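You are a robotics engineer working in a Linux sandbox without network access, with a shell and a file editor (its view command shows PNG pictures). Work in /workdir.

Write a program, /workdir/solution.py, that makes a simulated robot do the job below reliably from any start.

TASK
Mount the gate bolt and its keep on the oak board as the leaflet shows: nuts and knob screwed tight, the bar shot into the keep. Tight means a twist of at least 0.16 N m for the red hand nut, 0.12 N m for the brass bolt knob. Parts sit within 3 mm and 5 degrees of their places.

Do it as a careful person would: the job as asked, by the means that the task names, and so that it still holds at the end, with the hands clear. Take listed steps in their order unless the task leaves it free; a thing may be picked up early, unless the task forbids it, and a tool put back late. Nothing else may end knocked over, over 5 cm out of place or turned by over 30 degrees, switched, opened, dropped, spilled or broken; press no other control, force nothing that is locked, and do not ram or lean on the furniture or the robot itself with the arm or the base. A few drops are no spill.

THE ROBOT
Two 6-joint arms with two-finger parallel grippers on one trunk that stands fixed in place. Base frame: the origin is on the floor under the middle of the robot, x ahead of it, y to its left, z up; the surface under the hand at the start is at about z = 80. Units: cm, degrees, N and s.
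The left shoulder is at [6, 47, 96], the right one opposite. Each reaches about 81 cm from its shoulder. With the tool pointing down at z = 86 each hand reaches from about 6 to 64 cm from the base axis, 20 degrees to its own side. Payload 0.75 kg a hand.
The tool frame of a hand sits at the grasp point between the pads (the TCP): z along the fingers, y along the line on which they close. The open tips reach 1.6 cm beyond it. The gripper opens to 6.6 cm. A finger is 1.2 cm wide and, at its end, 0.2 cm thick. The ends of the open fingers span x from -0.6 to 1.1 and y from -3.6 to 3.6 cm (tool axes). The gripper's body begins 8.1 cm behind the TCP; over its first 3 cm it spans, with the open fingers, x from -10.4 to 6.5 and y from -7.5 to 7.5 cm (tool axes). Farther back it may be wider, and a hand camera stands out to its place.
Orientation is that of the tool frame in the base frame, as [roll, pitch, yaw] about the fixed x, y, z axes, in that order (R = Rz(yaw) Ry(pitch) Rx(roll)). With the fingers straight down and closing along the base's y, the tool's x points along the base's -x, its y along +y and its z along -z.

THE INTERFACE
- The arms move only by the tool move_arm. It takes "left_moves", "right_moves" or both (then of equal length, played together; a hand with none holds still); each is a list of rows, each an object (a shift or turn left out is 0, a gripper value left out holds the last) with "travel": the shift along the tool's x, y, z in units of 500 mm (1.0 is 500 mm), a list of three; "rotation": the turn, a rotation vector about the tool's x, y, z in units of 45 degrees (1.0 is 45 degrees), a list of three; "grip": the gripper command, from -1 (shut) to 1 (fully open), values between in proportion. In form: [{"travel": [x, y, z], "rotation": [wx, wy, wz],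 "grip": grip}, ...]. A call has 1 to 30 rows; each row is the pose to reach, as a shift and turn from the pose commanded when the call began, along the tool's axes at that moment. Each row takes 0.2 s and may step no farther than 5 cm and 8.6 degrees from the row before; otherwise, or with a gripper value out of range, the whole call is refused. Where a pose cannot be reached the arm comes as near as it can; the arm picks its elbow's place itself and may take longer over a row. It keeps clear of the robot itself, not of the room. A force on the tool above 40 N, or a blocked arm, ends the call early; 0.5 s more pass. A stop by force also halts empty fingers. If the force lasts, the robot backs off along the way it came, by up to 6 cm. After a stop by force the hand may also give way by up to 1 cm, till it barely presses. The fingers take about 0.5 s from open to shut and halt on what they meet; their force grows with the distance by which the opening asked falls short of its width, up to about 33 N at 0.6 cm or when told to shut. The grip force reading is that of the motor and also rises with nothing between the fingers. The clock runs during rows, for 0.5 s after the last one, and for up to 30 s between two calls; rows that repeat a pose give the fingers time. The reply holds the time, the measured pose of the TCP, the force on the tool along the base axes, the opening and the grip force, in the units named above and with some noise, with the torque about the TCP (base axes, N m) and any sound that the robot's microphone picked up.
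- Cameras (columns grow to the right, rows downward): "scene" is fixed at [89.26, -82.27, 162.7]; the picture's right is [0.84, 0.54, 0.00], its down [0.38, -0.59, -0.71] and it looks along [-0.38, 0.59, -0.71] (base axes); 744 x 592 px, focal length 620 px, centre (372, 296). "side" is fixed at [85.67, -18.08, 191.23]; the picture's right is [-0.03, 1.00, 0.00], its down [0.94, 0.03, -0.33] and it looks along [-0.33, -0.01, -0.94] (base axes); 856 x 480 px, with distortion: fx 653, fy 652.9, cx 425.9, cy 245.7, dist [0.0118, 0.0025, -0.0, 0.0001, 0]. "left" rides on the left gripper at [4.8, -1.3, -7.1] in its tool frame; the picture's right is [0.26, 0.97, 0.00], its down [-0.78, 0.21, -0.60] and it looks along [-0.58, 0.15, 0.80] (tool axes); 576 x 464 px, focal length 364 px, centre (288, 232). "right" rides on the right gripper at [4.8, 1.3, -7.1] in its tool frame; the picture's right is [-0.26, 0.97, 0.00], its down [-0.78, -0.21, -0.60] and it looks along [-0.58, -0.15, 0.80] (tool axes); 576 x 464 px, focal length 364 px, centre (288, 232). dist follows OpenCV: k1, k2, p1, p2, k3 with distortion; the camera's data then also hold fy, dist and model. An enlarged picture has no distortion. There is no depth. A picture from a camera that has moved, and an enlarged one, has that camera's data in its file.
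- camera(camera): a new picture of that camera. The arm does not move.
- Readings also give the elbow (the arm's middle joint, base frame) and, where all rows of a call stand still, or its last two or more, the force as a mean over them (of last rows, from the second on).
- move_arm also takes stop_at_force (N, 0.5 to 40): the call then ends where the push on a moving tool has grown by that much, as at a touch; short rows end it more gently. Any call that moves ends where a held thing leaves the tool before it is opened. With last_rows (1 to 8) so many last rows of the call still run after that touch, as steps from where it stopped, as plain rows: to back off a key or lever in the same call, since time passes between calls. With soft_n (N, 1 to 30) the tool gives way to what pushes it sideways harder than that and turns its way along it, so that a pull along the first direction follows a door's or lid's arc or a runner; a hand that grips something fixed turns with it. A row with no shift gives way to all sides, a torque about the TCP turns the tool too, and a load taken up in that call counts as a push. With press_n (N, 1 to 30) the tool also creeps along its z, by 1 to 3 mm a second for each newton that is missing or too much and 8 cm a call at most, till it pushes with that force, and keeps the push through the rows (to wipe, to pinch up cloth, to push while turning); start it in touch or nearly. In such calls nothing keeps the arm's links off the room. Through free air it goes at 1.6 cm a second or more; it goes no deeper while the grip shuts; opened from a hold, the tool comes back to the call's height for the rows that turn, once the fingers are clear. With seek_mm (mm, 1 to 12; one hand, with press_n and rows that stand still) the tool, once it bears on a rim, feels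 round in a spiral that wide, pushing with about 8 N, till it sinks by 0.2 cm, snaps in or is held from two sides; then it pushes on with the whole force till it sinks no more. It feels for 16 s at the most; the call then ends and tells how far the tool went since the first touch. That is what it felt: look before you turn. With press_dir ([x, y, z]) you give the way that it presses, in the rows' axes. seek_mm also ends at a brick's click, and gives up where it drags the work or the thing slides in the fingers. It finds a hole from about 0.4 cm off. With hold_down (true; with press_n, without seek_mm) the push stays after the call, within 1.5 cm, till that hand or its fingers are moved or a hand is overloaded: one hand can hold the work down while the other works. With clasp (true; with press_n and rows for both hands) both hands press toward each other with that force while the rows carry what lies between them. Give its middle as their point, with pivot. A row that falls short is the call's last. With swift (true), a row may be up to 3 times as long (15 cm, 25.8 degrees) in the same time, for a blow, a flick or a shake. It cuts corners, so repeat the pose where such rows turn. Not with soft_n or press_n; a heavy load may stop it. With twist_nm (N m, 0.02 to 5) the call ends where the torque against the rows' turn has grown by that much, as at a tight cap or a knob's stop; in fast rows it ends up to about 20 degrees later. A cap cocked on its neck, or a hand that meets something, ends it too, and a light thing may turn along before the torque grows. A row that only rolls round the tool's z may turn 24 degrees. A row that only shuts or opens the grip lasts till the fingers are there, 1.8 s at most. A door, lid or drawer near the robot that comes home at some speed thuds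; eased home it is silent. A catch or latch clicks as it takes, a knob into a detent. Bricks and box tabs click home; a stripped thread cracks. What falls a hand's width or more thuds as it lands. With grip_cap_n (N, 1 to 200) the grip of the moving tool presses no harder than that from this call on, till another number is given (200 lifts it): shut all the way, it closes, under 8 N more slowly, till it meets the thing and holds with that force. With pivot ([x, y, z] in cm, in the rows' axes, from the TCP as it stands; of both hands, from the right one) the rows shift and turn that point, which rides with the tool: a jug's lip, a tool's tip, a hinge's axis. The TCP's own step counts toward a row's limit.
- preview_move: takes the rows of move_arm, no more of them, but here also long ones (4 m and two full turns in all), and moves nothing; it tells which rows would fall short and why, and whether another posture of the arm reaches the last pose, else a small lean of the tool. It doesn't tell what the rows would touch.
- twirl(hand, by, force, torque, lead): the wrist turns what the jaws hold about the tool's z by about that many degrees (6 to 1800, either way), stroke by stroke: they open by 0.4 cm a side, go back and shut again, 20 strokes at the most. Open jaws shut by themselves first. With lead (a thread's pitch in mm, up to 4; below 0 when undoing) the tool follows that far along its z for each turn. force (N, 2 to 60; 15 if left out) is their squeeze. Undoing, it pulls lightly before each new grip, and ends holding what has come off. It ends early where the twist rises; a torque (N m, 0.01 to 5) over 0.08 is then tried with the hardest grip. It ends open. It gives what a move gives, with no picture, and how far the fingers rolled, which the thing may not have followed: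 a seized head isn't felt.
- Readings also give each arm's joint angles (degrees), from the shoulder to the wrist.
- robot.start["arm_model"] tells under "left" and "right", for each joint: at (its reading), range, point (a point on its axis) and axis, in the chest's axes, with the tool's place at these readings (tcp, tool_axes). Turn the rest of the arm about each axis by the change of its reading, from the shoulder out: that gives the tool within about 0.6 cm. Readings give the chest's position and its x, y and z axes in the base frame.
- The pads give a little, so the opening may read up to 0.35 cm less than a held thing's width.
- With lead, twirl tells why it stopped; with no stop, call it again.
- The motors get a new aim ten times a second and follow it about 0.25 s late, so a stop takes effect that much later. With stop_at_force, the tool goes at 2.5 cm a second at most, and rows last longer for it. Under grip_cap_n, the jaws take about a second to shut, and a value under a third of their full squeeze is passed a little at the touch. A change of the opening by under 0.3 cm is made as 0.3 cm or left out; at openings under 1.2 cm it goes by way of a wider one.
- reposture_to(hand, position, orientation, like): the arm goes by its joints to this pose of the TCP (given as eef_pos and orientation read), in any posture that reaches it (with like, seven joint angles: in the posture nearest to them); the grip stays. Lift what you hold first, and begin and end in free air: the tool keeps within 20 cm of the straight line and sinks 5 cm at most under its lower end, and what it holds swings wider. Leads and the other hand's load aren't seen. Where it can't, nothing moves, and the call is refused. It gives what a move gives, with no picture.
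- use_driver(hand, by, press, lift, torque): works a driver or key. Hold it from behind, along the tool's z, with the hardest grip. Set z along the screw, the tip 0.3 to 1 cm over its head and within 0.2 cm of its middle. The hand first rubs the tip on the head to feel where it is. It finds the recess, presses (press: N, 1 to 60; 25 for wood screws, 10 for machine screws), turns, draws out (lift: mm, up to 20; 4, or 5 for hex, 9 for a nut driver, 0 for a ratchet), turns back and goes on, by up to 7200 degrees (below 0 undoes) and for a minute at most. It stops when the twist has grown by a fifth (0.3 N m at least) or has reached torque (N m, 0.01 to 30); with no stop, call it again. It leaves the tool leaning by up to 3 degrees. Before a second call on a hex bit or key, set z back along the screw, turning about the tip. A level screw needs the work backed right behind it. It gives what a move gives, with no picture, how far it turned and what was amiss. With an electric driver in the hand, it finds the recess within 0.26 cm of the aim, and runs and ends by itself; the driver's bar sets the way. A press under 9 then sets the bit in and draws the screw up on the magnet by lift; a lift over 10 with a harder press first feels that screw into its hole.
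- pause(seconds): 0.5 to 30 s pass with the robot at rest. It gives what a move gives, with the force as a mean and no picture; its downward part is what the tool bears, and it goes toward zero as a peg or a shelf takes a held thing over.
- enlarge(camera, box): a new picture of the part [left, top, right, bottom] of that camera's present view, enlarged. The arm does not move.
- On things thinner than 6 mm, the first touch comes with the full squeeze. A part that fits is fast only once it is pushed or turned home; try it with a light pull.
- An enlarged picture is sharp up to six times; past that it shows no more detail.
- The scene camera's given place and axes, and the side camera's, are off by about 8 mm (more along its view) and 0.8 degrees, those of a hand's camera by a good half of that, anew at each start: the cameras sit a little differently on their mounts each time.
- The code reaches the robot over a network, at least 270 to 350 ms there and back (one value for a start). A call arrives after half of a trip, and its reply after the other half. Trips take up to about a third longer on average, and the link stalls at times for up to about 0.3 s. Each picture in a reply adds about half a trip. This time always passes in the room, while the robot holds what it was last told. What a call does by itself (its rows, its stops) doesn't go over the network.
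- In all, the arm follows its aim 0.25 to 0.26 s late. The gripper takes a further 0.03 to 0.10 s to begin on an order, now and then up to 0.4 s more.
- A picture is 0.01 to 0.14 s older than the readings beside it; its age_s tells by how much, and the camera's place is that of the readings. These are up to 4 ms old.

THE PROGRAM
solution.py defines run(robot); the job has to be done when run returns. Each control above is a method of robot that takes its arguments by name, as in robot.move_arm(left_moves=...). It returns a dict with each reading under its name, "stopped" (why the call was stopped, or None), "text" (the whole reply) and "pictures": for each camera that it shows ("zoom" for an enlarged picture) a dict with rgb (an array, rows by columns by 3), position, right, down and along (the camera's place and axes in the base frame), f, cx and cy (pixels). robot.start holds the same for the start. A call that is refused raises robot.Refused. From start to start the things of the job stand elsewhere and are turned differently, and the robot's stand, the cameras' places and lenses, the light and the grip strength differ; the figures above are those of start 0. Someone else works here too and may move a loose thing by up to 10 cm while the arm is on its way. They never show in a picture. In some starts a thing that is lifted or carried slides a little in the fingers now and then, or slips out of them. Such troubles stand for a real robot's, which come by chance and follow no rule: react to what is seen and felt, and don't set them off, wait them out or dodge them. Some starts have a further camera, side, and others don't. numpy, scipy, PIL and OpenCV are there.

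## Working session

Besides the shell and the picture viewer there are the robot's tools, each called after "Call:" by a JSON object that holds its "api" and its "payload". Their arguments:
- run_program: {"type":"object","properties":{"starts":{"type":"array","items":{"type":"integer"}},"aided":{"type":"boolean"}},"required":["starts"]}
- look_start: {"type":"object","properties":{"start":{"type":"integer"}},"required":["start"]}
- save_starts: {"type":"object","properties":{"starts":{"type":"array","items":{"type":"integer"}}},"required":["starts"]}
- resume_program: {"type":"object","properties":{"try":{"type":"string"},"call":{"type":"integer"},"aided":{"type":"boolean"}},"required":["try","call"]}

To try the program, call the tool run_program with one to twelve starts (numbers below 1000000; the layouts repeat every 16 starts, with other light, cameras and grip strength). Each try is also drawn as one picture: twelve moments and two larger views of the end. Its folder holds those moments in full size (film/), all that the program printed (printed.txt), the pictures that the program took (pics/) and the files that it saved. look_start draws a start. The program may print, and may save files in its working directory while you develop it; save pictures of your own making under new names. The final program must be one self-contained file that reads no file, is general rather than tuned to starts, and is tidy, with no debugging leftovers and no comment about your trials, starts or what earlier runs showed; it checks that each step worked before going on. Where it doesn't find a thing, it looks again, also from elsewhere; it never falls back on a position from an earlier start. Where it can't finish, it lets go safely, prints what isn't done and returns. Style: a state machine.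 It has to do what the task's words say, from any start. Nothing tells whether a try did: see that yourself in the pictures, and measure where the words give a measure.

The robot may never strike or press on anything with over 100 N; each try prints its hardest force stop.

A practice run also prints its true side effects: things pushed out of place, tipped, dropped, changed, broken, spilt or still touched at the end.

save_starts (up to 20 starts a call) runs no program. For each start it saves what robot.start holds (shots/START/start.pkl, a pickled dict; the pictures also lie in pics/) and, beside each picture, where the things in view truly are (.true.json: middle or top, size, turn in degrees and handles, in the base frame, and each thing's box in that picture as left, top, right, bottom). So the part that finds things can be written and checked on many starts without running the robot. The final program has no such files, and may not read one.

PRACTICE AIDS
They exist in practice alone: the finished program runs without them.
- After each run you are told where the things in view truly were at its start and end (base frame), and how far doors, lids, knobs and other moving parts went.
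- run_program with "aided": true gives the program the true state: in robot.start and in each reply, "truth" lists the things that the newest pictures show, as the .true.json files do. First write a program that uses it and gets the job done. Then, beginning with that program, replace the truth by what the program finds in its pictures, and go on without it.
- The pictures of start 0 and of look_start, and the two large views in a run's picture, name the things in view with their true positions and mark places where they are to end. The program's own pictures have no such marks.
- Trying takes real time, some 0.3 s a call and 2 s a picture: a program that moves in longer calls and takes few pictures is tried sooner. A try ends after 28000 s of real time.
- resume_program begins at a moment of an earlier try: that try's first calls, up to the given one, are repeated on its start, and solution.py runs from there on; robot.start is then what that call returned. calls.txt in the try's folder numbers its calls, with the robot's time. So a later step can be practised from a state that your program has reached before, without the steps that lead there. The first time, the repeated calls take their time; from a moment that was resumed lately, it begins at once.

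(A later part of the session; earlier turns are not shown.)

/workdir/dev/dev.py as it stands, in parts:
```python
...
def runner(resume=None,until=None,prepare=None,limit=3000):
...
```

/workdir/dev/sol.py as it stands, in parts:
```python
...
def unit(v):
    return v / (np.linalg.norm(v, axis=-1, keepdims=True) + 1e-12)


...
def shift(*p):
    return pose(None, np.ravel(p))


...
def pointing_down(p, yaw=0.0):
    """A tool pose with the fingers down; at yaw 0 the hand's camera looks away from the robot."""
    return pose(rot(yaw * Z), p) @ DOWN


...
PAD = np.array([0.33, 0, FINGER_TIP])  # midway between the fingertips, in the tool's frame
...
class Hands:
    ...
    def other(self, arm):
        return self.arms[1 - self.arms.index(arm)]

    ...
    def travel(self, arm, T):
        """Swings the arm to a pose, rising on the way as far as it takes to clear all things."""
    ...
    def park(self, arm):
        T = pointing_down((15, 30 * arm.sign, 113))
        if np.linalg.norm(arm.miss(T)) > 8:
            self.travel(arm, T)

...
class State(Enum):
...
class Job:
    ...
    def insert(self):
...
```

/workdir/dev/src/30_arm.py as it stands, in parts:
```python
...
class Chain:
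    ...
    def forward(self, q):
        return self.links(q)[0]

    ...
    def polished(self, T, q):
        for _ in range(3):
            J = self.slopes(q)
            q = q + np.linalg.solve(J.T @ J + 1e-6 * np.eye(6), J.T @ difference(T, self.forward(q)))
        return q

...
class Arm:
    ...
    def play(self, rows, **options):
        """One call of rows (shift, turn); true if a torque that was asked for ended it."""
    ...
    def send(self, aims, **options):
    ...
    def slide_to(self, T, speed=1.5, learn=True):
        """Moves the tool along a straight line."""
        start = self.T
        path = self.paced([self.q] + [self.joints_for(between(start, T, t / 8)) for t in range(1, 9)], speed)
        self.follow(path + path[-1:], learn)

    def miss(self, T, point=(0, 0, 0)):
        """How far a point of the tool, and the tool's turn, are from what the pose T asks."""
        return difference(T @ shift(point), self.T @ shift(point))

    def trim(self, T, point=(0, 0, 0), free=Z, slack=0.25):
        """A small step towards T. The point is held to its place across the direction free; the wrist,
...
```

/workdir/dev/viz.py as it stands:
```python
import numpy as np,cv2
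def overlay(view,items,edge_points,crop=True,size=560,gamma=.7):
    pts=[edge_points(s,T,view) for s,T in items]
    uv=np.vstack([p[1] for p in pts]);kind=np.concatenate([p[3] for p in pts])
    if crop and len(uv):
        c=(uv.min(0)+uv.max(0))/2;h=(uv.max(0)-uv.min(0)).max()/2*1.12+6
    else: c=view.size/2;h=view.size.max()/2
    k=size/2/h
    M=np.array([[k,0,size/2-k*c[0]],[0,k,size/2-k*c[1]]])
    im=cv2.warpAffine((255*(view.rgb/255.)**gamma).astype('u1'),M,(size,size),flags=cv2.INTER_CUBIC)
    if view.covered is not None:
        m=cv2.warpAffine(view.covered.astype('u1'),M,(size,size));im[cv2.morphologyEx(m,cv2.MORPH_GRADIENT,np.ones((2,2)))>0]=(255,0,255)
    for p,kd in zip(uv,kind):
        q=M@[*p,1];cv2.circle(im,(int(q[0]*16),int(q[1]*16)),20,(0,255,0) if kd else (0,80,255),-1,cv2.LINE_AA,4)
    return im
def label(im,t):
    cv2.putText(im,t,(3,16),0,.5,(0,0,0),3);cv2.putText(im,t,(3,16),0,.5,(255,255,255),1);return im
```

```bash
cd /workdir; d=$(ls -d runs/* | tail -1); head -9 $d/exp.txt; tail -n +10 $d/exp.txt | sed 's/\[.*lead//' | awk '{printf "%s\n",$0}' | paste - - | cut -c1-150
```

```text
pause [179.7, -0.1, 179.8] [34.99, 15.01, 94.73] J[47.9 17.  89.  -0.1 74.3 47.7] lead [ 0.06  0.45  0.29 -0.03 -0.12  0.2 ]
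pause [179.7, -0.1, 179.8] [34.97, 15.02, 94.68] J[47.9 17.  89.1 -0.1 74.3 47.7] lead [ 0.05  0.46  0.18 -0.03 -0.02  0.19]
pause [179.6, -0.2, 179.8] [34.96, 15.03, 94.65] J[47.9 17.  89.1 -0.1 74.3 47.7] lead [ 0.05  0.38  0.24 -0.03 -0.14  0.2 ]
pause [179.6, -0.2, 179.8] [34.95, 15.03, 94.64] J[47.9 17.  89.1 -0.1 74.3 47.7] lead [ 0.04  0.39  0.21 -0.03 -0.12  0.19]
pause [179.6, -0.2, 179.8] [34.94, 15.03, 94.61] J[47.9 17.  89.2 -0.1 74.3 47.7] lead [ 0.03  0.38  0.15 -0.03 -0.06  0.18]
pause [179.6, -0.2, 179.8] [34.94, 15.04, 94.59] J[47.9 17.  89.2 -0.1 74.3 47.7] lead [ 0.04  0.39  0.11 -0.03 -0.02  0.19]
look [179.6, -0.2, 179.8] [34.94, 15.04, 94.59] J[47.9 17.  89.2 -0.1 74.3 47.7] lead [ 0.03  0.34  0.17 -0.06 -0.08  0.17]
look [179.6, -0.2, 179.8] [34.94, 15.04, 94.59] J[47.9 17.  89.2 -0.1 74.3 47.7] lead [ 0.03  0.33  0.18 -0.06 -0.1   0.17]
look [179.6, -0.2, 179.8] [34.94, 15.04, 94.59] J[47.9 17.  89.2 -0.1 74.3 47.7] lead [ 0.03  0.32  0.17 -0.06 -0.09  0.17]
j4+0.12  [ 0.01  0.3   0.2  -0.04 -0.04  0.16]	j4+0.12  [ 0.01  0.31  0.13 -0.04  0.14  0.16]
j4+0.12  [ 0.01  0.33  0.08 -0.04  0.29  0.16]	j4+0.12  [-0.    0.29 -0.07  0.02  0.38  0.13]
j4+0.12  [ 0.03  0.29 -0.09 -0.05  0.46  0.18]	j4+0.12  [ 0.04  0.29 -0.21 -0.06  0.55  0.1 ]
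j4+0.12  [ 0.01  0.26 -0.2   0.01  0.62  0.05]	j4+0.12  [ 0.03  0.27 -0.2  -0.08  0.52  0.09]
j4+0.12  [ 0.04  0.26 -0.2  -0.02  0.29  0.1 ]	j4-0.12  [ 0.03  0.27 -0.23 -0.02  0.19  0.09]
j4-0.12  [ 0.03  0.29 -0.27 -0.02  0.09  0.09]	j4-0.12  [ 0.03  0.27 -0.23 -0.02 -0.05  0.09]
j4-0.12  [ 0.03  0.22 -0.16 -0.08  0.02  0.1 ]	j4-0.12  [-0.    0.24 -0.19 -0.01 -0.01  0.04]
j4-0.12  [-0.    0.21 -0.15 -0.01 -0.14  0.05]	j4-0.12  [ 0.    0.19 -0.1  -0.01 -0.29  0.05]
j4-0.12  [ 0.    0.16 -0.06 -0.01 -0.42  0.05]	j4-0.12  [ 0.03  0.15 -0.12 -0.05  0.02  0.19]
j4-0.12  [ 0.04  0.16 -0.15 -0.05 -0.07  0.2 ]	j4-0.12  [ 0.05  0.15 -0.13 -0.05 -0.2   0.21]
j4-0.12  [ 0.01  0.16 -0.14 -0.03  0.11  0.16]	j2+0.12  [ 0.02  0.13  0.   -0.03  0.11  0.16]
j2+0.12  [ 0.    0.13  0.06  0.03 -0.04  0.03]	j2+0.12  [ 0.04  0.08  0.24 -0.05 -0.13  0.09]
j2+0.12  [ 0.03  0.1   0.3  -0.05 -0.08  0.09]	j2+0.12  [ 0.01  0.07  0.4   0.02 -0.11  0.04]
j2+0.12  [-0.    0.07  0.24  0.01  0.03  0.03]	j2+0.12  [-0.    0.09  0.31  0.01  0.06  0.03]
j2+0.12  [0.03 0.05 0.24 0.   0.02 0.07]	j2+0.12  [ 0.02  0.04  0.33 -0.01 -0.09  0.07]
j2-0.12  [ 0.02  0.07  0.14 -0.01 -0.19  0.07]	j2-0.12  [ 0.02  0.06  0.01 -0.01 -0.17  0.07]
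j2-0.12  [ 0.03  0.06 -0.08 -0.01 -0.2   0.08]	j2-0.12  [ 0.02  0.08 -0.24 -0.01 -0.05  0.07]
j2-0.12  [ 0.02  0.06 -0.31 -0.01 -0.08  0.07]	j2-0.12  [ 0.02  0.05 -0.27  0.   -0.08  0.06]
j2-0.12  [ 0.02  0.03 -0.33  0.   -0.13  0.06]	j2-0.12  [ 0.02  0.09 -0.47  0.01 -0.02  0.05]
j2-0.12  [ 0.04  0.03 -0.3   0.02 -0.11  0.07]	j2-0.12  [ 0.04  0.02 -0.34  0.02 -0.18  0.07]
j2-0.12  [ 0.04  0.03 -0.41  0.02 -0.1   0.07]	j2-0.12  [ 0.04  0.03 -0.38  0.03 -0.11  0.07]
j1+0.12  [ 0.02  0.26 -0.34  0.04  0.    0.05]	j1+0.12  [ 0.05  0.47 -0.29  0.04 -0.02  0.08]
j1+0.12  [ 0.04  0.26 -0.09  0.02 -0.19  0.07]	j1+0.12  [ 0.05  0.41 -0.14  0.02 -0.05  0.08]
j1+0.12  [ 0.03  0.15  0.07  0.06 -0.26  0.05]	j1+0.12  [ 0.02  0.36  0.1   0.07 -0.12  0.04]
j1+0.12  [ 0.01  0.33 -0.02  0.06 -0.    0.04]	j1+0.12  [-0.01  0.21  0.14  0.04 -0.09  0.03]
j1+0.12  [-0.01  0.43  0.11  0.05  0.1   0.02]	j1-0.12  [-0.01  0.2   0.08  0.05  0.12  0.03]
j1-0.12  [-0.   -0.11  0.17  0.04 -0.04  0.03]	j1-0.12  [ 0.   -0.32  0.14  0.03 -0.18  0.05]
j1-0.12  [ 0.   -0.55  0.16  0.03 -0.21  0.05]	j1-0.12  [ 0.01 -0.78  0.18  0.04 -0.11  0.05]
j1-0.12  [ 0.01 -1.    0.2   0.04 -0.14  0.05]	j1-0.12  [-0.01 -1.2   0.19  0.12 -0.11  0.  ]
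j1-0.12  [ 0.02 -1.01  0.15  0.14 -0.07  0.12]	j1-0.12  [ 0.03 -1.1   0.17  0.15 -0.09  0.02]
j1-0.12  [ 0.03 -1.04  0.18  0.16 -0.13  0.02]	j1-0.12  [-0.01 -1.07  0.13  0.24 -0.08 -0.14]
j1-0.12  [ 0.01 -1.28  0.11  0.23 -0.38 -0.12]	j3+0.12  [-0.   -1.1   0.15  0.07 -0.29 -0.15]
j3+0.12  [-0.04 -1.05  0.11  0.27 -0.24 -0.21]	j3+0.12  [-0.   -1.04  0.14  0.32 -0.2  -0.16]
j3+0.12  [ 0.03 -1.05  0.21  0.44 -0.26 -0.12]	j3+0.12  [-0.01 -0.95  0.1   0.27 -0.1  -0.18]
j3+0.12  [-0.02 -0.95  0.14  0.39 -0.14 -0.19]	j3+0.12  [ 0.03 -0.92  0.15  0.22 -0.16 -0.06]
j3+0.12  [ 0.03 -0.9   0.19  0.34 -0.22 -0.06]	j3+0.12  [ 0.02 -0.9   0.18  0.24 -0.13 -0.11]
j3-0.12  [ 0.05 -0.86  0.12  0.06  0.1  -0.06]	j3-0.12  [ 0.05 -0.84  0.09 -0.06  0.12 -0.06]
j3-0.12  [ 0.02 -0.78  0.04 -0.11  0.17 -0.11]	j3-0.12  [ 0.03 -0.81  0.12 -0.24 -0.16 -0.1 ]
j3-0.12  [ 0.06 -0.79  0.14  0.16 -0.15 -0.32]	j3-0.12  [ 0.02 -0.74  0.09  0.11 -0.08 -0.37]
j3-0.12  [ 0.01 -0.75  0.13 -0.   -0.12 -0.28]	j3-0.12  [ 0.04 -0.69  0.08 -0.19 -0.06 -0.23]
j3-0.12  [ 0.   -0.63 -0.02  0.28  0.1  -0.14]	j3-0.12  [ 0.01 -0.59 -0.07  0.16  0.1  -0.03]
j3-0.12  [ 0.04 -0.59 -0.02 -0.03 -0.01  0.02]	j3-0.12  [-0.01 -0.6   0.07 -0.15 -0.09  0.17]
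```

```bash
cd /workdir; cat > solution.py <<'E'
import sys;sys.path.insert(0,'/workdir/dev')
from dev import *
def prep(job,R):
    H=job.hands;arm=H.arms[1]
    H.travel(arm,pointing_down((35,15,95)))
    f=open('exp.txt','w');f.write(arm.reply['text']+'\n')
    for name,d in (('wz',(0,0,0,0,0,.08)),('wy',(0,0,0,0,.08,0)),('py',(0,.015,0,0,0,0))):
        out=[]
        for s in [1]*28+[-1]*22:
            d=np.array(d,float);arm.play([(d[:3]*s,d[3:]*s)]*2);r=arm.reply
            out.append({'wz':r['left_orientation'][2],'wy':r['left_orientation'][1],'py':r['left_eef_pos'][1]}[name])
        f.write(f'{name} {out}\n')
    job.state=State.DONE
run=runner(prepare=prep)
E
```

```text
(no output)
```

Call:
{"api": "run_program", "payload": {"starts": [32]}}

```text
start 32: the program ran to its end; ended at 188 s after 151 calls; force stops 0; side effects: none; picture: runs/020_start32/film.png
truly, at the start (base frame, cm): bolt plate middle [40.2, 26.5, 82.7], turned -90.0 degrees; bolt keep middle [30.4, 26.0, 81.9], turned 18.0 degrees; square steel bar middle [50.3, 22.1, 80.6], turned -74.0 degrees; red hand nut middle [32.4, 15.9, 82.3], turned 136.0 degrees; red hand nut middle [37.8, -1.9, 81.4], turned -179.0 degrees; red hand nut middle [43.6, 11.9, 82.3], turned 64.0 degrees; brass bolt knob middle [50.4, 9.4, 81.2], turned 22.0 degrees; oak sample board middle [40.0, -15.0, 82.4], turned -90.0 degrees; gate bolt parts board middle [37.2, 17.5, 80.9], turned -90.0 degrees; twenty-two millimetre spanner middle [53.8, -3.9, 80.4], turned -88.0 degrees; blue padlock shackle middle [62.5, 22.5, 80.6], slid to 0.95 (shut 0.0, open 0.9); blue padlock middle [66.3, 24.2, 80.9], turned -65.0 degrees; small padlock shackle middle [69.6, -13.2, 85.2],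 slid to 0.8 (shut 0.0, open 0.8); twenty-four millimetre spanner middle [54.6, -31.5, 80.5], turned 91.0 degrees; blue padlock key middle [68.2, 25.1, 80.9], turned -65.0 degrees; small padlock middle [69.6, -13.2, 81.6], turned 145.0 degrees
truly, at the end (base frame, cm): bolt plate middle [40.2, 26.5, 82.7], turned -90.0 degrees; bolt keep middle [30.4, 26.0, 81.9], turned 18.0 degrees; square steel bar middle [50.3, 22.1, 80.6], turned -74.0 degrees; red hand nut middle [32.4, 15.9, 82.3], turned 136.0 degrees; red hand nut middle [37.8, -1.9, 81.4], turned -179.0 degrees; red hand nut middle [43.6, 11.9, 82.3], turned 64.0 degrees; brass bolt knob middle [50.4, 9.4, 81.2], turned 22.0 degrees; gate bolt parts board middle [37.2, 17.5, 80.9], turned -90.0 degrees; oak sample board middle [40.0, -15.0, 82.4], turned -90.0 degrees; twenty-two millimetre spanner middle [53.8, -3.9, 80.4], turned -88.0 degrees; blue padlock shackle middle [62.5, 22.5, 80.6], slid to 0.95 (shut 0.0, open 0.9); blue padlock middle [66.3, 24.2, 80.9], turned -65.0 degrees; blue padlock key middle [68.2, 25.1, 80.9], turned -65.0 degrees; small padlock shackle middle [69.6, -13.2, 85.2], slid to 0.8 (shut 0.0, open 0.8); twenty-four millimetre spanner middle [54.6, -31.5, 80.5], turned 91.0 degrees; small padlock middle [69.6, -13.2, 81.6], turned 145.0 degrees
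truly, parts that move: blue padlock shackle slides from 0 (shut) to 9 (open) mm: 9.5 at the start, 9.5 to 9.5 on the way, 9.5 at the end; small padlock shackle slides from 0 (shut) to 8 (open) mm: 8 at the start, 8 to 8 on the way, 8 at the end
end 188s todo 7
```

```bash
cd /workdir; d=$(ls -d runs/* | tail -1); cat $d/exp.txt | tail -n 3; head -c 900 $d/exp.txt
```

```text
wz [-179.9, -179.9, 179.8, 179.8, 179.8, 179.8, 179.8, 179.8, 179.5, 179.4, 179.4, 178.9, 178.9, 178.9, 178.9, 178.9, 178.5, 178.5, 178.5, 178.5, 178.5, 178.5, 178.1, 178.1, 178.1, 178.1, 178.1, 177.6, 177.6, 177.6, 178.0, 178.0, 178.0, 178.0, 178.0, 178.0, 178.4, 178.4, 178.4, 178.4, 178.4, 178.8, 178.8, 178.8, 178.8, 178.8, 179.2, 179.2, 179.2, 179.2]
wy [-0.3, -0.3, -0.3, -0.3, -0.9, -0.9, -0.9, -0.9, -0.9, -0.9, -0.9, -1.5, -1.5, -1.4, -1.4, -1.4, -1.4, -1.4, -1.4, -1.9, -1.9, -1.9, -1.9, -1.9, -1.9, -1.9, -2.5, -2.5, -2.5, -2.5, -2.5, -2.5, -2.5, -2.1, -2.1, -2.1, -2.1, -1.8, -1.8, -1.8, -1.8, -1.8, -1.6, -1.6, -1.6, -1.6, -1.2, -1.2, -1.2, -1.2]
py [15.09, 15.09, 15.1, 15.09, 15.09, 15.1, 15.1, 15.11, 15.12, 15.14, 15.15, 15.16, 15.17, 15.18, 15.18, 15.19, 15.2, 15.21, 15.21, 15.22, 15.23, 15.23, 15.22, 15.23, 15.23, 15.24, 15.25, 15.26, 15.27, 15.28, 15.28, 15.29, 15.29, 15.28, 15.28, 15.29, 15.29, 15.29, 15.29, 15.29, 15.29, 15.29, 15.28, 15.29, 15.28, 15.28, 15.27, 15.27, 15.26, 15.26]
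clock: 2.1
left_eef_pos: [34.93, 14.98, 94.74]
left_orientation: [179.6, -0.1, -179.9]
left_ft_force: [2.2, -1.2, 4.7]
left_moment: [0.12, 0.23, 0.0]
left_grip_width: 6.6
left_finger_force: 0.0
left_joint angles: [48.0, 16.9, 0.0, 89.0, -0.2, 74.4, 48.1]
left_elbow: [15.7, 36.29, 123.02]
right_eef_pos: [35.04, -4.62, 102.07]
right_orientation: [-179.0, -0.5, -179.8]
right_ft_force: [5.6, 7.5, 3.5]
right_moment: [-0.13, 0.15, 0.01]
right_grip_width: 6.6
right_finger_force: 0.2
right_joint angles: [55.7, 35.2, 0.0, 45.2, -0.1, 100.6, 55.4]
right_elbow: [18.48, -28.71, 117.1]
left joints allow a turn about the tool's z of: [220.0, -120.0]
chest position: [0.0, 0.01, 96.0]
chest axes: [[1.0, 0.0, 0.0], [0.0, 1.0, 0.0], [0.0, 0.0, 1.0]]
wz [-179.9, -179.9, 179.8, 179.8, 179.8, 179.8, 179.8, 179.8, 179.5, 179.4, 179.4, 178.9, 178.9, 178.9, 178.9, 178.9, 178.5, 178.5, 178.5, 178.5, 178.5, 178.5
```

```bash
cd /workdir; cat > solution.py <<'E'
import sys;sys.path.insert(0,'/workdir/dev')
from dev import *
def prep(job,R):
    H=job.hands;arm=H.arms[1]
    H.travel(arm,pointing_down((35,15,95)))
    f=open('exp.txt','w')
    for name,d,wig in (('wy',(0,0,0,0,.08,0),2*Z),('wy',(0,0,0,0,.08,0),0*Z),('wz',(0,0,0,0,0,.08),3*Z),('pz',(0,0,.04,0,0,0),0*Z),('pz',(0,0,.04,0,0,0),2*Z)):
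        out=[];J=[]
        for s in [1]*20+[-1]*16:
            d=np.array(d,float);arm.play([(d[:3]*s,d[3:]*s+wig),(d[:3]*s,d[3:]*s)]);r=arm.reply
            out.append({'wz':r['left_orientation'][2],'wy':r['left_orientation'][1],'pz':r['left_eef_pos'][2]}[name]);J.append(r['left_joint angles'])
        f.write(f'{name} {wig} {out}\n')
        if name!='wz':
            J=np.array(J)
            for j in (1,3,5):f.write(f'   j{j} '+' '.join(str(int(round(10*v))) for v in J[:,j]-J[0,j])+'\n')
    job.state=State.DONE
run=runner(prepare=prep)
E
```

```text
(no output)
```

Call:
{"api": "run_program", "payload": {"starts": [32]}}

```text
start 32: the program ran to its end; ended at 225 s after 181 calls; force stops 0; side effects: none; picture: runs/021_start32/film.png
truly, at the start (base frame, cm): bolt plate middle [40.2, 26.5, 82.7], turned -90.0 degrees; bolt keep middle [30.4, 26.0, 81.9], turned 18.0 degrees; square steel bar middle [50.3, 22.1, 80.6], turned -74.0 degrees; red hand nut middle [32.4, 15.9, 82.3], turned 136.0 degrees; red hand nut middle [37.8, -1.9, 81.4], turned -179.0 degrees; red hand nut middle [43.6, 11.9, 82.3], turned 64.0 degrees; brass bolt knob middle [50.4, 9.4, 81.2], turned 22.0 degrees; oak sample board middle [40.0, -15.0, 82.4], turned -90.0 degrees; gate bolt parts board middle [37.2, 17.5, 80.9], turned -90.0 degrees; twenty-two millimetre spanner middle [53.8, -3.9, 80.4], turned -88.0 degrees; blue padlock shackle middle [62.5, 22.5, 80.6], slid to 0.95 (shut 0.0, open 0.9); blue padlock middle [66.3, 24.2, 80.9], turned -65.0 degrees; small padlock shackle middle [69.6, -13.2, 85.2], slid to 0.8 (shut 0.0, open 0.8); twenty-four millimetre spanner middle [54.6, -31.5, 80.5], turned 91.0 degrees; blue padlock key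 middle [68.2, 25.1, 80.9], turned -65.0 degrees; small padlock middle [69.6, -13.2, 81.6], turned 145.0 degrees
truly, at the end (base frame, cm): bolt plate middle [40.2, 26.5, 82.7], turned -90.0 degrees; bolt keep middle [30.4, 26.0, 81.9], turned 18.0 degrees; square steel bar middle [50.3, 22.1, 80.6], turned -74.0 degrees; red hand nut middle [32.4, 15.9, 82.3], turned 136.0 degrees; red hand nut middle [37.8, -1.9, 81.4], turned -179.0 degrees; red hand nut middle [43.6, 11.9, 82.3], turned 64.0 degrees; brass bolt knob middle [50.4, 9.4, 81.2], turned 22.0 degrees; gate bolt parts board middle [37.2, 17.5, 80.9], turned -90.0 degrees; oak sample board middle [40.0, -15.0, 82.4], turned -90.0 degrees; twenty-two millimetre spanner middle [53.8, -3.9, 80.4], turned -88.0 degrees; blue padlock shackle middle [62.5, 22.5, 80.6], slid to 0.95 (shut 0.0, open 0.9); blue padlock middle [66.3, 24.2, 80.9], turned -65.0 degrees; blue padlock key middle [68.2, 25.1, 80.9], turned -65.0 degrees; small padlock shackle middle [69.6, -13.2, 85.2], slid to 0.8 (shut 0.0, open 0.8); twenty-four millimetre spanner middle [54.6, -31.5, 80.5], turned 91.0 degrees; small padlock middle [69.6, -13.2, 81.6], turned 145.0 degrees
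truly, parts that move: blue padlock shackle slides from 0 (shut) to 9 (open) mm: 9.5 at the start, 9.5 to 9.5 on the way, 9.5 at the end; small padlock shackle slides from 0 (shut) to 8 (open) mm: 8 at the start, 8 to 8 on the way, 8 at the end
end 225s todo 7
```

```bash
cd /workdir; d=$(ls -d runs/* | tail -1); cat $d/exp.txt | tr -d ,
```

```text
wy [0. 0. 2.] [-0.2 -0.2 -0.3 -0.3 -0.5 -0.8 -1.0 -1.0 -1.0 -1.0 -1.0 -1.2 -1.4 -1.5 -1.5 -1.6 -1.6 -1.6 -1.7 -2.0 -2.0 -1.7 -1.7 -1.7 -1.7 -1.7 -1.7 -1.7 -1.3 -1.4 -1.3 -1.2 -1.2 -1.0 -1.1 -1.0]
   j1 0 0 1 2 2 4 4 4 4 4 4 4 7 7 7 7 7 7 7 9 10 10 10 10 10 10 10 10 10 10 10 10 10 10 9 9
   j3 0 0 0 0 0 -1 -1 -1 -1 -1 -2 -2 -7 -8 -8 -8 -8 -8 -8 -8 -9 -9 -9 -9 -9 -9 -8 -8 -7 -7 -7 -7 -6 -4 -4 -4
   j5 0 0 1 1 4 7 7 7 7 7 7 7 14 14 14 14 14 14 14 16 17 13 13 13 13 13 12 12 9 10 9 7 7 5 7 6
wy [0. 0. 0.] [-1.0 -1.0 -1.0 -1.0 -1.4 -1.4 -1.4 -1.4 -1.4 -1.4 -1.4 -1.4 -1.7 -1.7 -1.7 -1.7 -1.7 -2.2 -2.2 -2.2 -2.2 -2.2 -2.2 -2.2 -2.2 -2.2 -1.9 -1.9 -1.9 -1.6 -1.6 -1.4 -1.4 -1.5 -1.5 -1.5]
   j1 0 0 0 0 0 0 0 0 0 0 0 0 0 0 0 0 0 1 1 1 1 1 1 1 1 2 2 2 2 2 2 2 1 1 1 1
   j3 0 0 0 0 0 0 -1 -1 -1 -2 -2 -3 -3 -3 -3 -4 -4 -6 -7 -7 -7 -8 -8 -8 -8 -9 -9 -8 -8 -8 -8 -6 -6 -6 -5 -5
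   j5 0 0 -1 -1 2 2 2 3 3 4 4 4 5 5 5 5 5 12 12 13 13 13 13 13 13 13 9 9 9 9 9 5 5 5 4 4
wz [0. 0. 3.] [179.6 179.6 179.5 179.8 179.4 179.2 179.2 179.2 179.0 179.0 178.9 179.0 178.8 178.9 178.7 178.6 178.5 178.1 178.5 178.5 178.4 178.4 178.5 178.5 178.6 178.7 179.0 178.7 179.1 179.1 179.1 179.1 179.2 179.2 179.2 179.3]
pz [0. 0. 0.] [94.12 94.12 94.11 94.09 94.08 94.08 94.09 94.08 94.0 93.98 93.97 93.95 93.94 93.92 93.91 93.85 93.83 93.81 93.79 93.77 93.75 93.71 93.7 93.69 93.68 93.68 93.69 93.69 93.68 93.68 93.69 93.7 93.71 93.74 93.75 93.77]
   j1 0 0 0 0 0 0 0 0 0 0 0 0 0 0 0 0 0 0 1 1 1 1 1 1 1 1 1 1 1 1 1 1 1 1 1 1
   j3 0 0 0 1 1 1 1 2 3 3 3 4 4 4 5 6 6 6 7 7 7 7 8 8 8 8 8 8 8 8 8 8 7 7 7 6
   j5 0 -1 -3 -3 -3 -3 -5 -5 -6 -6 -7 -7 -9 -9 -9 -10 -11 -11 -13 -13 -13 -13 -13 -13 -13 -12 -11 -11 -11 -11 -10 -10 -10 -8 -8 -7
pz [0. 0. 2.] [93.89 93.89 93.89 93.89 93.89 93.88 93.87 93.87 93.85 93.82 93.8 93.83 93.71 93.69 93.59 93.58 93.57 93.55 93.54 93.51 93.5 93.49 93.47 93.46 93.46 93.46 93.49 93.54 93.56 93.59 93.6 93.61 93.63 93.64 93.64 93.64]
   j1 0 0 0 0 0 0 0 0 0 0 0 0 0 0 0 1 1 1 1 1 1 1 1 1 1 1 1 1 1 1 1 1 1 1 1 1
   j3 0 0 0 0 0 0 0 0 0 0 0 1 3 3 5 5 5 5 6 6 6 6 6 6 6 6 6 5 5 4 4 4 4 4 3 3
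   j5 0 -1 -1 -1 -1 -1 -1 -1 -2 -3 -5 -7 -8 -9 -10 -10 -11 -10 -12 -10 -12 -12 -12 -12 -12 -11 -8 -7 -6 -3 -3 -4 -4 -4 -4 -4
```

```bash
cd /workdir; cat > solution.py <<'E'
import sys;sys.path.insert(0,'/workdir/dev')
from dev import *
def cart(arm,ds):
    A=arm.chain.forward(arm.aim);arm.send([arm.chain.polished(shift(d)@A,arm.aim) for d in ds])
def A_(arm,T,st):arm.trim(T,PAD,Z,.15)
def B_(arm,T,st):
    s,F=arm.sag.copy(),arm.FRICTION;arm.FRICTION=F*[1,1,.65,.5,.4,1];arm.trim(T,PAD,Z,.15);arm.FRICTION=F
    arm.sag=s+(arm.sag-s)*[2,1,.5,.5,.3,1]
def C_(arm,T,st):
    m=arm.miss(T,PAD)[:3];d=m*[1,1,.7]
    d=d+unit(d*[1,1,0])*.05;cart(arm,[d*.6,d,d])
def D_(arm,T,st):
    m=arm.miss(T,PAD)[:3];k=np.arange(9);c=.36*(1-k/8)*np.exp(1j*k*np.pi/2)
    cart(arm,[m+[z.real,z.imag,0] for z in c])
def E_(arm,T,st):
    m=arm.miss(T,PAD)[:3];d=m*[1,1,.7];u=unit(d*[1,1,0])*.25
    cart(arm,[d+u,d+u*.3,d+u*.2])
def prep(job,R):
    H=job.hands;f=open('exp.txt','w');rng=np.random.default_rng(1)
    for arm,p in ((H.arms[0],(45,-15,92)),(H.arms[0],(36,-25,92)),(H.arms[1],(38,5,92))):
        H.park(H.other(arm))
        for i in range(5):
            for name,fn in zip('ABCDE',(A_,B_,C_,D_,E_)):
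                T=pointing_down(p+rng.normal(0,.5,3),rng.uniform(-30,30));H.travel(arm,shift(*rng.uniform(-3,3,2),3)@T)
                arm.slide_to(shift(0,0,1.1)@T);arm.slide_to(shift(0,0,.1)@T,1.);e=[];sag=arm.sag.copy()
                for k in range(5):
                    m=arm.miss(T,PAD);e.append(np.hypot(*m[:2]))
                    if e[-1]<.035 and abs(m[2])<.2 or k==4:break
                    fn(arm,T,None)
                G_=shift(0,0,-.4)@T
                if name in'AB':arm.slide_to(G_,.2,learn=False)
                else:
                    q=arm.q;arm.sag=np.where(abs(arm.aim-arm.read-arm.heading*arm.FRICTION-sag)<9,sag,sag);cart(arm,[-Z*t for t in(.15,.3,.45,.45)])
                m=arm.miss(G_,PAD);f.write(f'{name} {len(e)-1} {e[0]:.3f} {e[-1]:.3f} {np.hypot(*m[:2]):.3f} {m[2]:.3f} '+' '.join(f'{x:.2f}' for x in e)+'\n');f.flush()
    job.state=State.DONE
run=runner(prepare=prep)
E
cat > /tmp/s.py <<'E'
import sys,glob,numpy as np
for pat in sys.argv[1:]:
  L=[l.split() for f in glob.glob(f'/workdir/runs/{pat}*/exp.txt') for l in open(f)]
  for n in sorted({l[0] for l in L}):
    D=np.array([l[1:6] for l in L if l[0]==n],float)
    print(n,len(D),'trims %.1f'%D[:,0].mean(),*[f'{t} {np.median(D[:,i]):.3f}/{np.percentile(D[:,i],90):.3f}' for i,t in((1,'first'),(2,'settled'),(3,'descended'))],'z %.2f+-%.2f'%(D[:,4].mean(),D[:,4].std()))
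E
```

```text
(no output)
```

Call:
{"api": "run_program", "payload": {"starts": [32,39]}}

```text
start 32: the program ran to its end; ended at 1001 s after 542 calls; force stops 0; side effects: none; picture: runs/022_start32/film.png
truly, at the start (base frame, cm): bolt plate middle [40.2, 26.5, 82.7], turned -90.0 degrees; bolt keep middle [30.4, 26.0, 81.9], turned 18.0 degrees; square steel bar middle [50.3, 22.1, 80.6], turned -74.0 degrees; red hand nut middle [32.4, 15.9, 82.3], turned 136.0 degrees; red hand nut middle [37.8, -1.9, 81.4], turned -179.0 degrees; red hand nut middle [43.6, 11.9, 82.3], turned 64.0 degrees; brass bolt knob middle [50.4, 9.4, 81.2], turned 22.0 degrees; oak sample board middle [40.0, -15.0, 82.4], turned -90.0 degrees; gate bolt parts board middle [37.2, 17.5, 80.9], turned -90.0 degrees; twenty-two millimetre spanner middle [53.8, -3.9, 80.4], turned -88.0 degrees; blue padlock shackle middle [62.5, 22.5, 80.6], slid to 0.95 (shut 0.0, open 0.9); blue padlock middle [66.3, 24.2, 80.9], turned -65.0 degrees; small padlock shackle middle [69.6, -13.2, 85.2], slid to 0.8 (shut 0.0, open 0.8); twenty-four millimetre spanner middle [54.6, -31.5, 80.5], turned 91.0 degrees; blue padlock key middle [68.2, 25.1, 80.9], turned -65.0 degrees; small padlock middle [69.6, -13.2, 81.6], turned 145.0 degrees
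truly, at the end (base frame, cm): bolt plate middle [40.2, 26.5, 82.7], turned -90.0 degrees; bolt keep middle [30.4, 26.0, 81.9], turned 18.0 degrees; square steel bar middle [50.3, 22.1, 80.6], turned -74.0 degrees; red hand nut middle [32.4, 15.9, 82.3], turned 136.0 degrees; red hand nut middle [37.8, -1.9, 81.4], turned -179.0 degrees; red hand nut middle [43.6, 11.9, 82.3], turned 64.0 degrees; brass bolt knob middle [50.4, 9.4, 81.2], turned 22.0 degrees; gate bolt parts board middle [37.2, 17.5, 80.9], turned -90.0 degrees; twenty-two millimetre spanner middle [53.8, -3.9, 80.4], turned -88.0 degrees; oak sample board middle [40.0, -15.0, 82.4], turned -90.0 degrees; blue padlock shackle middle [62.5, 22.5, 80.6], slid to 0.95 (shut 0.0, open 0.9); blue padlock middle [66.3, 24.2, 80.9], turned -65.0 degrees; small padlock shackle middle [69.6, -13.2, 85.2], slid to 0.8 (shut 0.0, open 0.8); small padlock middle [69.6, -13.2, 81.6], turned 145.0 degrees; blue padlock key middle [68.2, 25.1, 80.9], turned -65.0 degrees; twenty-four millimetre spanner middle [54.6, -31.5, 80.5], turned 91.0 degrees
truly, parts that move: blue padlock shackle slides from 0 (shut) to 9 (open) mm: 9.5 at the start, 9.5 to 9.5 on the way, 9.5 at the end; small padlock shackle slides from 0 (shut) to 8 (open) mm: 8 at the start, 8 to 8 on the way, 8 at the end; big padlock shackle slides from 0 (shut) to 11 (open) mm: 10.5 at the start, 10.5 to 10.5 on the way, 10.5 at the end
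end 1001s todo 7

start 39: the program ran to its end; ended at 994 s after 538 calls; force stops 0; side effects: none; picture: runs/022_start39/film.png
truly, at the start (base frame, cm): bolt plate middle [35.0, 29.5, 82.7], turned -90.0 degrees; bolt keep middle [23.6, 8.0, 81.9], turned 7.0 degrees; square steel bar middle [25.2, 35.8, 81.5], turned -109.0 degrees; red hand nut middle [34.6, 17.3, 82.3], turned -102.0 degrees; red hand nut middle [47.6, 30.1, 81.4], turned -139.0 degrees; red hand nut middle [43.7, 23.4, 81.4], turned -146.0 degrees; brass bolt knob middle [22.8, -1.8, 81.2], turned -64.0 degrees; oak sample board middle [35.0, -10.0, 82.4], turned -90.0 degrees; gate bolt parts board middle [32.0, 20.5, 80.9], turned -90.0 degrees; twenty-two millimetre spanner middle [48.8, 1.1, 80.4], turned -88.0 degrees; blue padlock shackle middle [57.5, 27.5, 80.6], slid to 0.95 (shut 0.0, open 0.9); twenty-four millimetre spanner middle [49.6, -26.5, 80.5], turned 91.0 degrees; blue padlock middle [61.3, 29.2, 80.9], turned -65.0 degrees; small padlock shackle middle [64.6, -8.2, 85.2], slid to 0.8 (shut 0.0, open 0.8); vice jaw middle [57.0, 67.0, 87.0], slid to -0.0 (shut 0.0, open 8.0); blue padlock key middle [63.2, 30.1, 80.9], turned -65.0 degrees
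truly, at the end (base frame, cm): bolt plate middle [35.0, 29.5, 82.7], turned -90.0 degrees; bolt keep middle [23.6, 8.0, 81.9], turned 7.0 degrees; square steel bar middle [25.2, 35.8, 81.5], turned -109.0 degrees; red hand nut middle [34.6, 17.3, 82.3], turned -102.0 degrees; red hand nut middle [47.6, 30.1, 81.4], turned -139.0 degrees; red hand nut middle [43.7, 23.4, 81.4], turned -146.0 degrees; brass bolt knob middle [22.8, -1.8, 81.2], turned -64.0 degrees; twenty-two millimetre spanner middle [48.8, 1.1, 80.4], turned -88.0 degrees; oak sample board middle [35.0, -10.0, 82.4], turned -90.0 degrees; gate bolt parts board middle [32.0, 20.5, 80.9], turned -90.0 degrees; small padlock shackle middle [64.6, -8.2, 85.2], slid to 0.8 (shut 0.0, open 0.8); small padlock middle [64.6, -8.2, 81.6], turned 145.0 degrees; blue padlock shackle middle [57.5, 27.5, 80.6], slid to 0.95 (shut 0.0, open 0.9); twenty-four millimetre spanner middle [50.1, -26.6, 80.5], turned 95.0 degrees; blue padlock middle [61.3, 29.2, 80.9], turned -65.0 degrees; seventeen millimetre spanner middle [72.1, 0.7, 80.3], turned -109.0 degrees
truly, parts that move: blue padlock shackle slides from 0 (shut) to 9 (open) mm: 9.5 at the start, 9.5 to 9.5 on the way, 9.5 at the end; small padlock shackle slides from 0 (shut) to 8 (open) mm: 8 at the start, 8 to 8 on the way, 8 at the end; vice jaw slides from 0 (shut) to 80 (open) mm: -0 at the start, -0 to -0 on the way, -0 at the end; big padlock shackle slides from 0 (shut) to 11 (open) mm: 10.5 at the start, 10.5 to 10.5 on the way, 10.5 at the end
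end 994s todo 7
```

```bash
cd /workdir; python /tmp/s.py 022
```

```text
A 30 trims 3.1 first 0.068/0.143 settled 0.049/0.136 descended 0.092/0.146 z -0.02+-0.16
B 30 trims 2.6 first 0.075/0.144 settled 0.042/0.096 descended 0.082/0.110 z 0.01+-0.11
C 30 trims 3.5 first 0.067/0.122 settled 0.064/0.126 descended 0.101/0.187 z -0.12+-0.12
D 30 trims 3.1 first 0.068/0.151 settled 0.044/0.099 descended 0.140/0.204 z -0.24+-0.15
E 30 trims 3.6 first 0.084/0.157 settled 0.091/0.187 descended 0.164/0.255 z -0.19+-0.18
```

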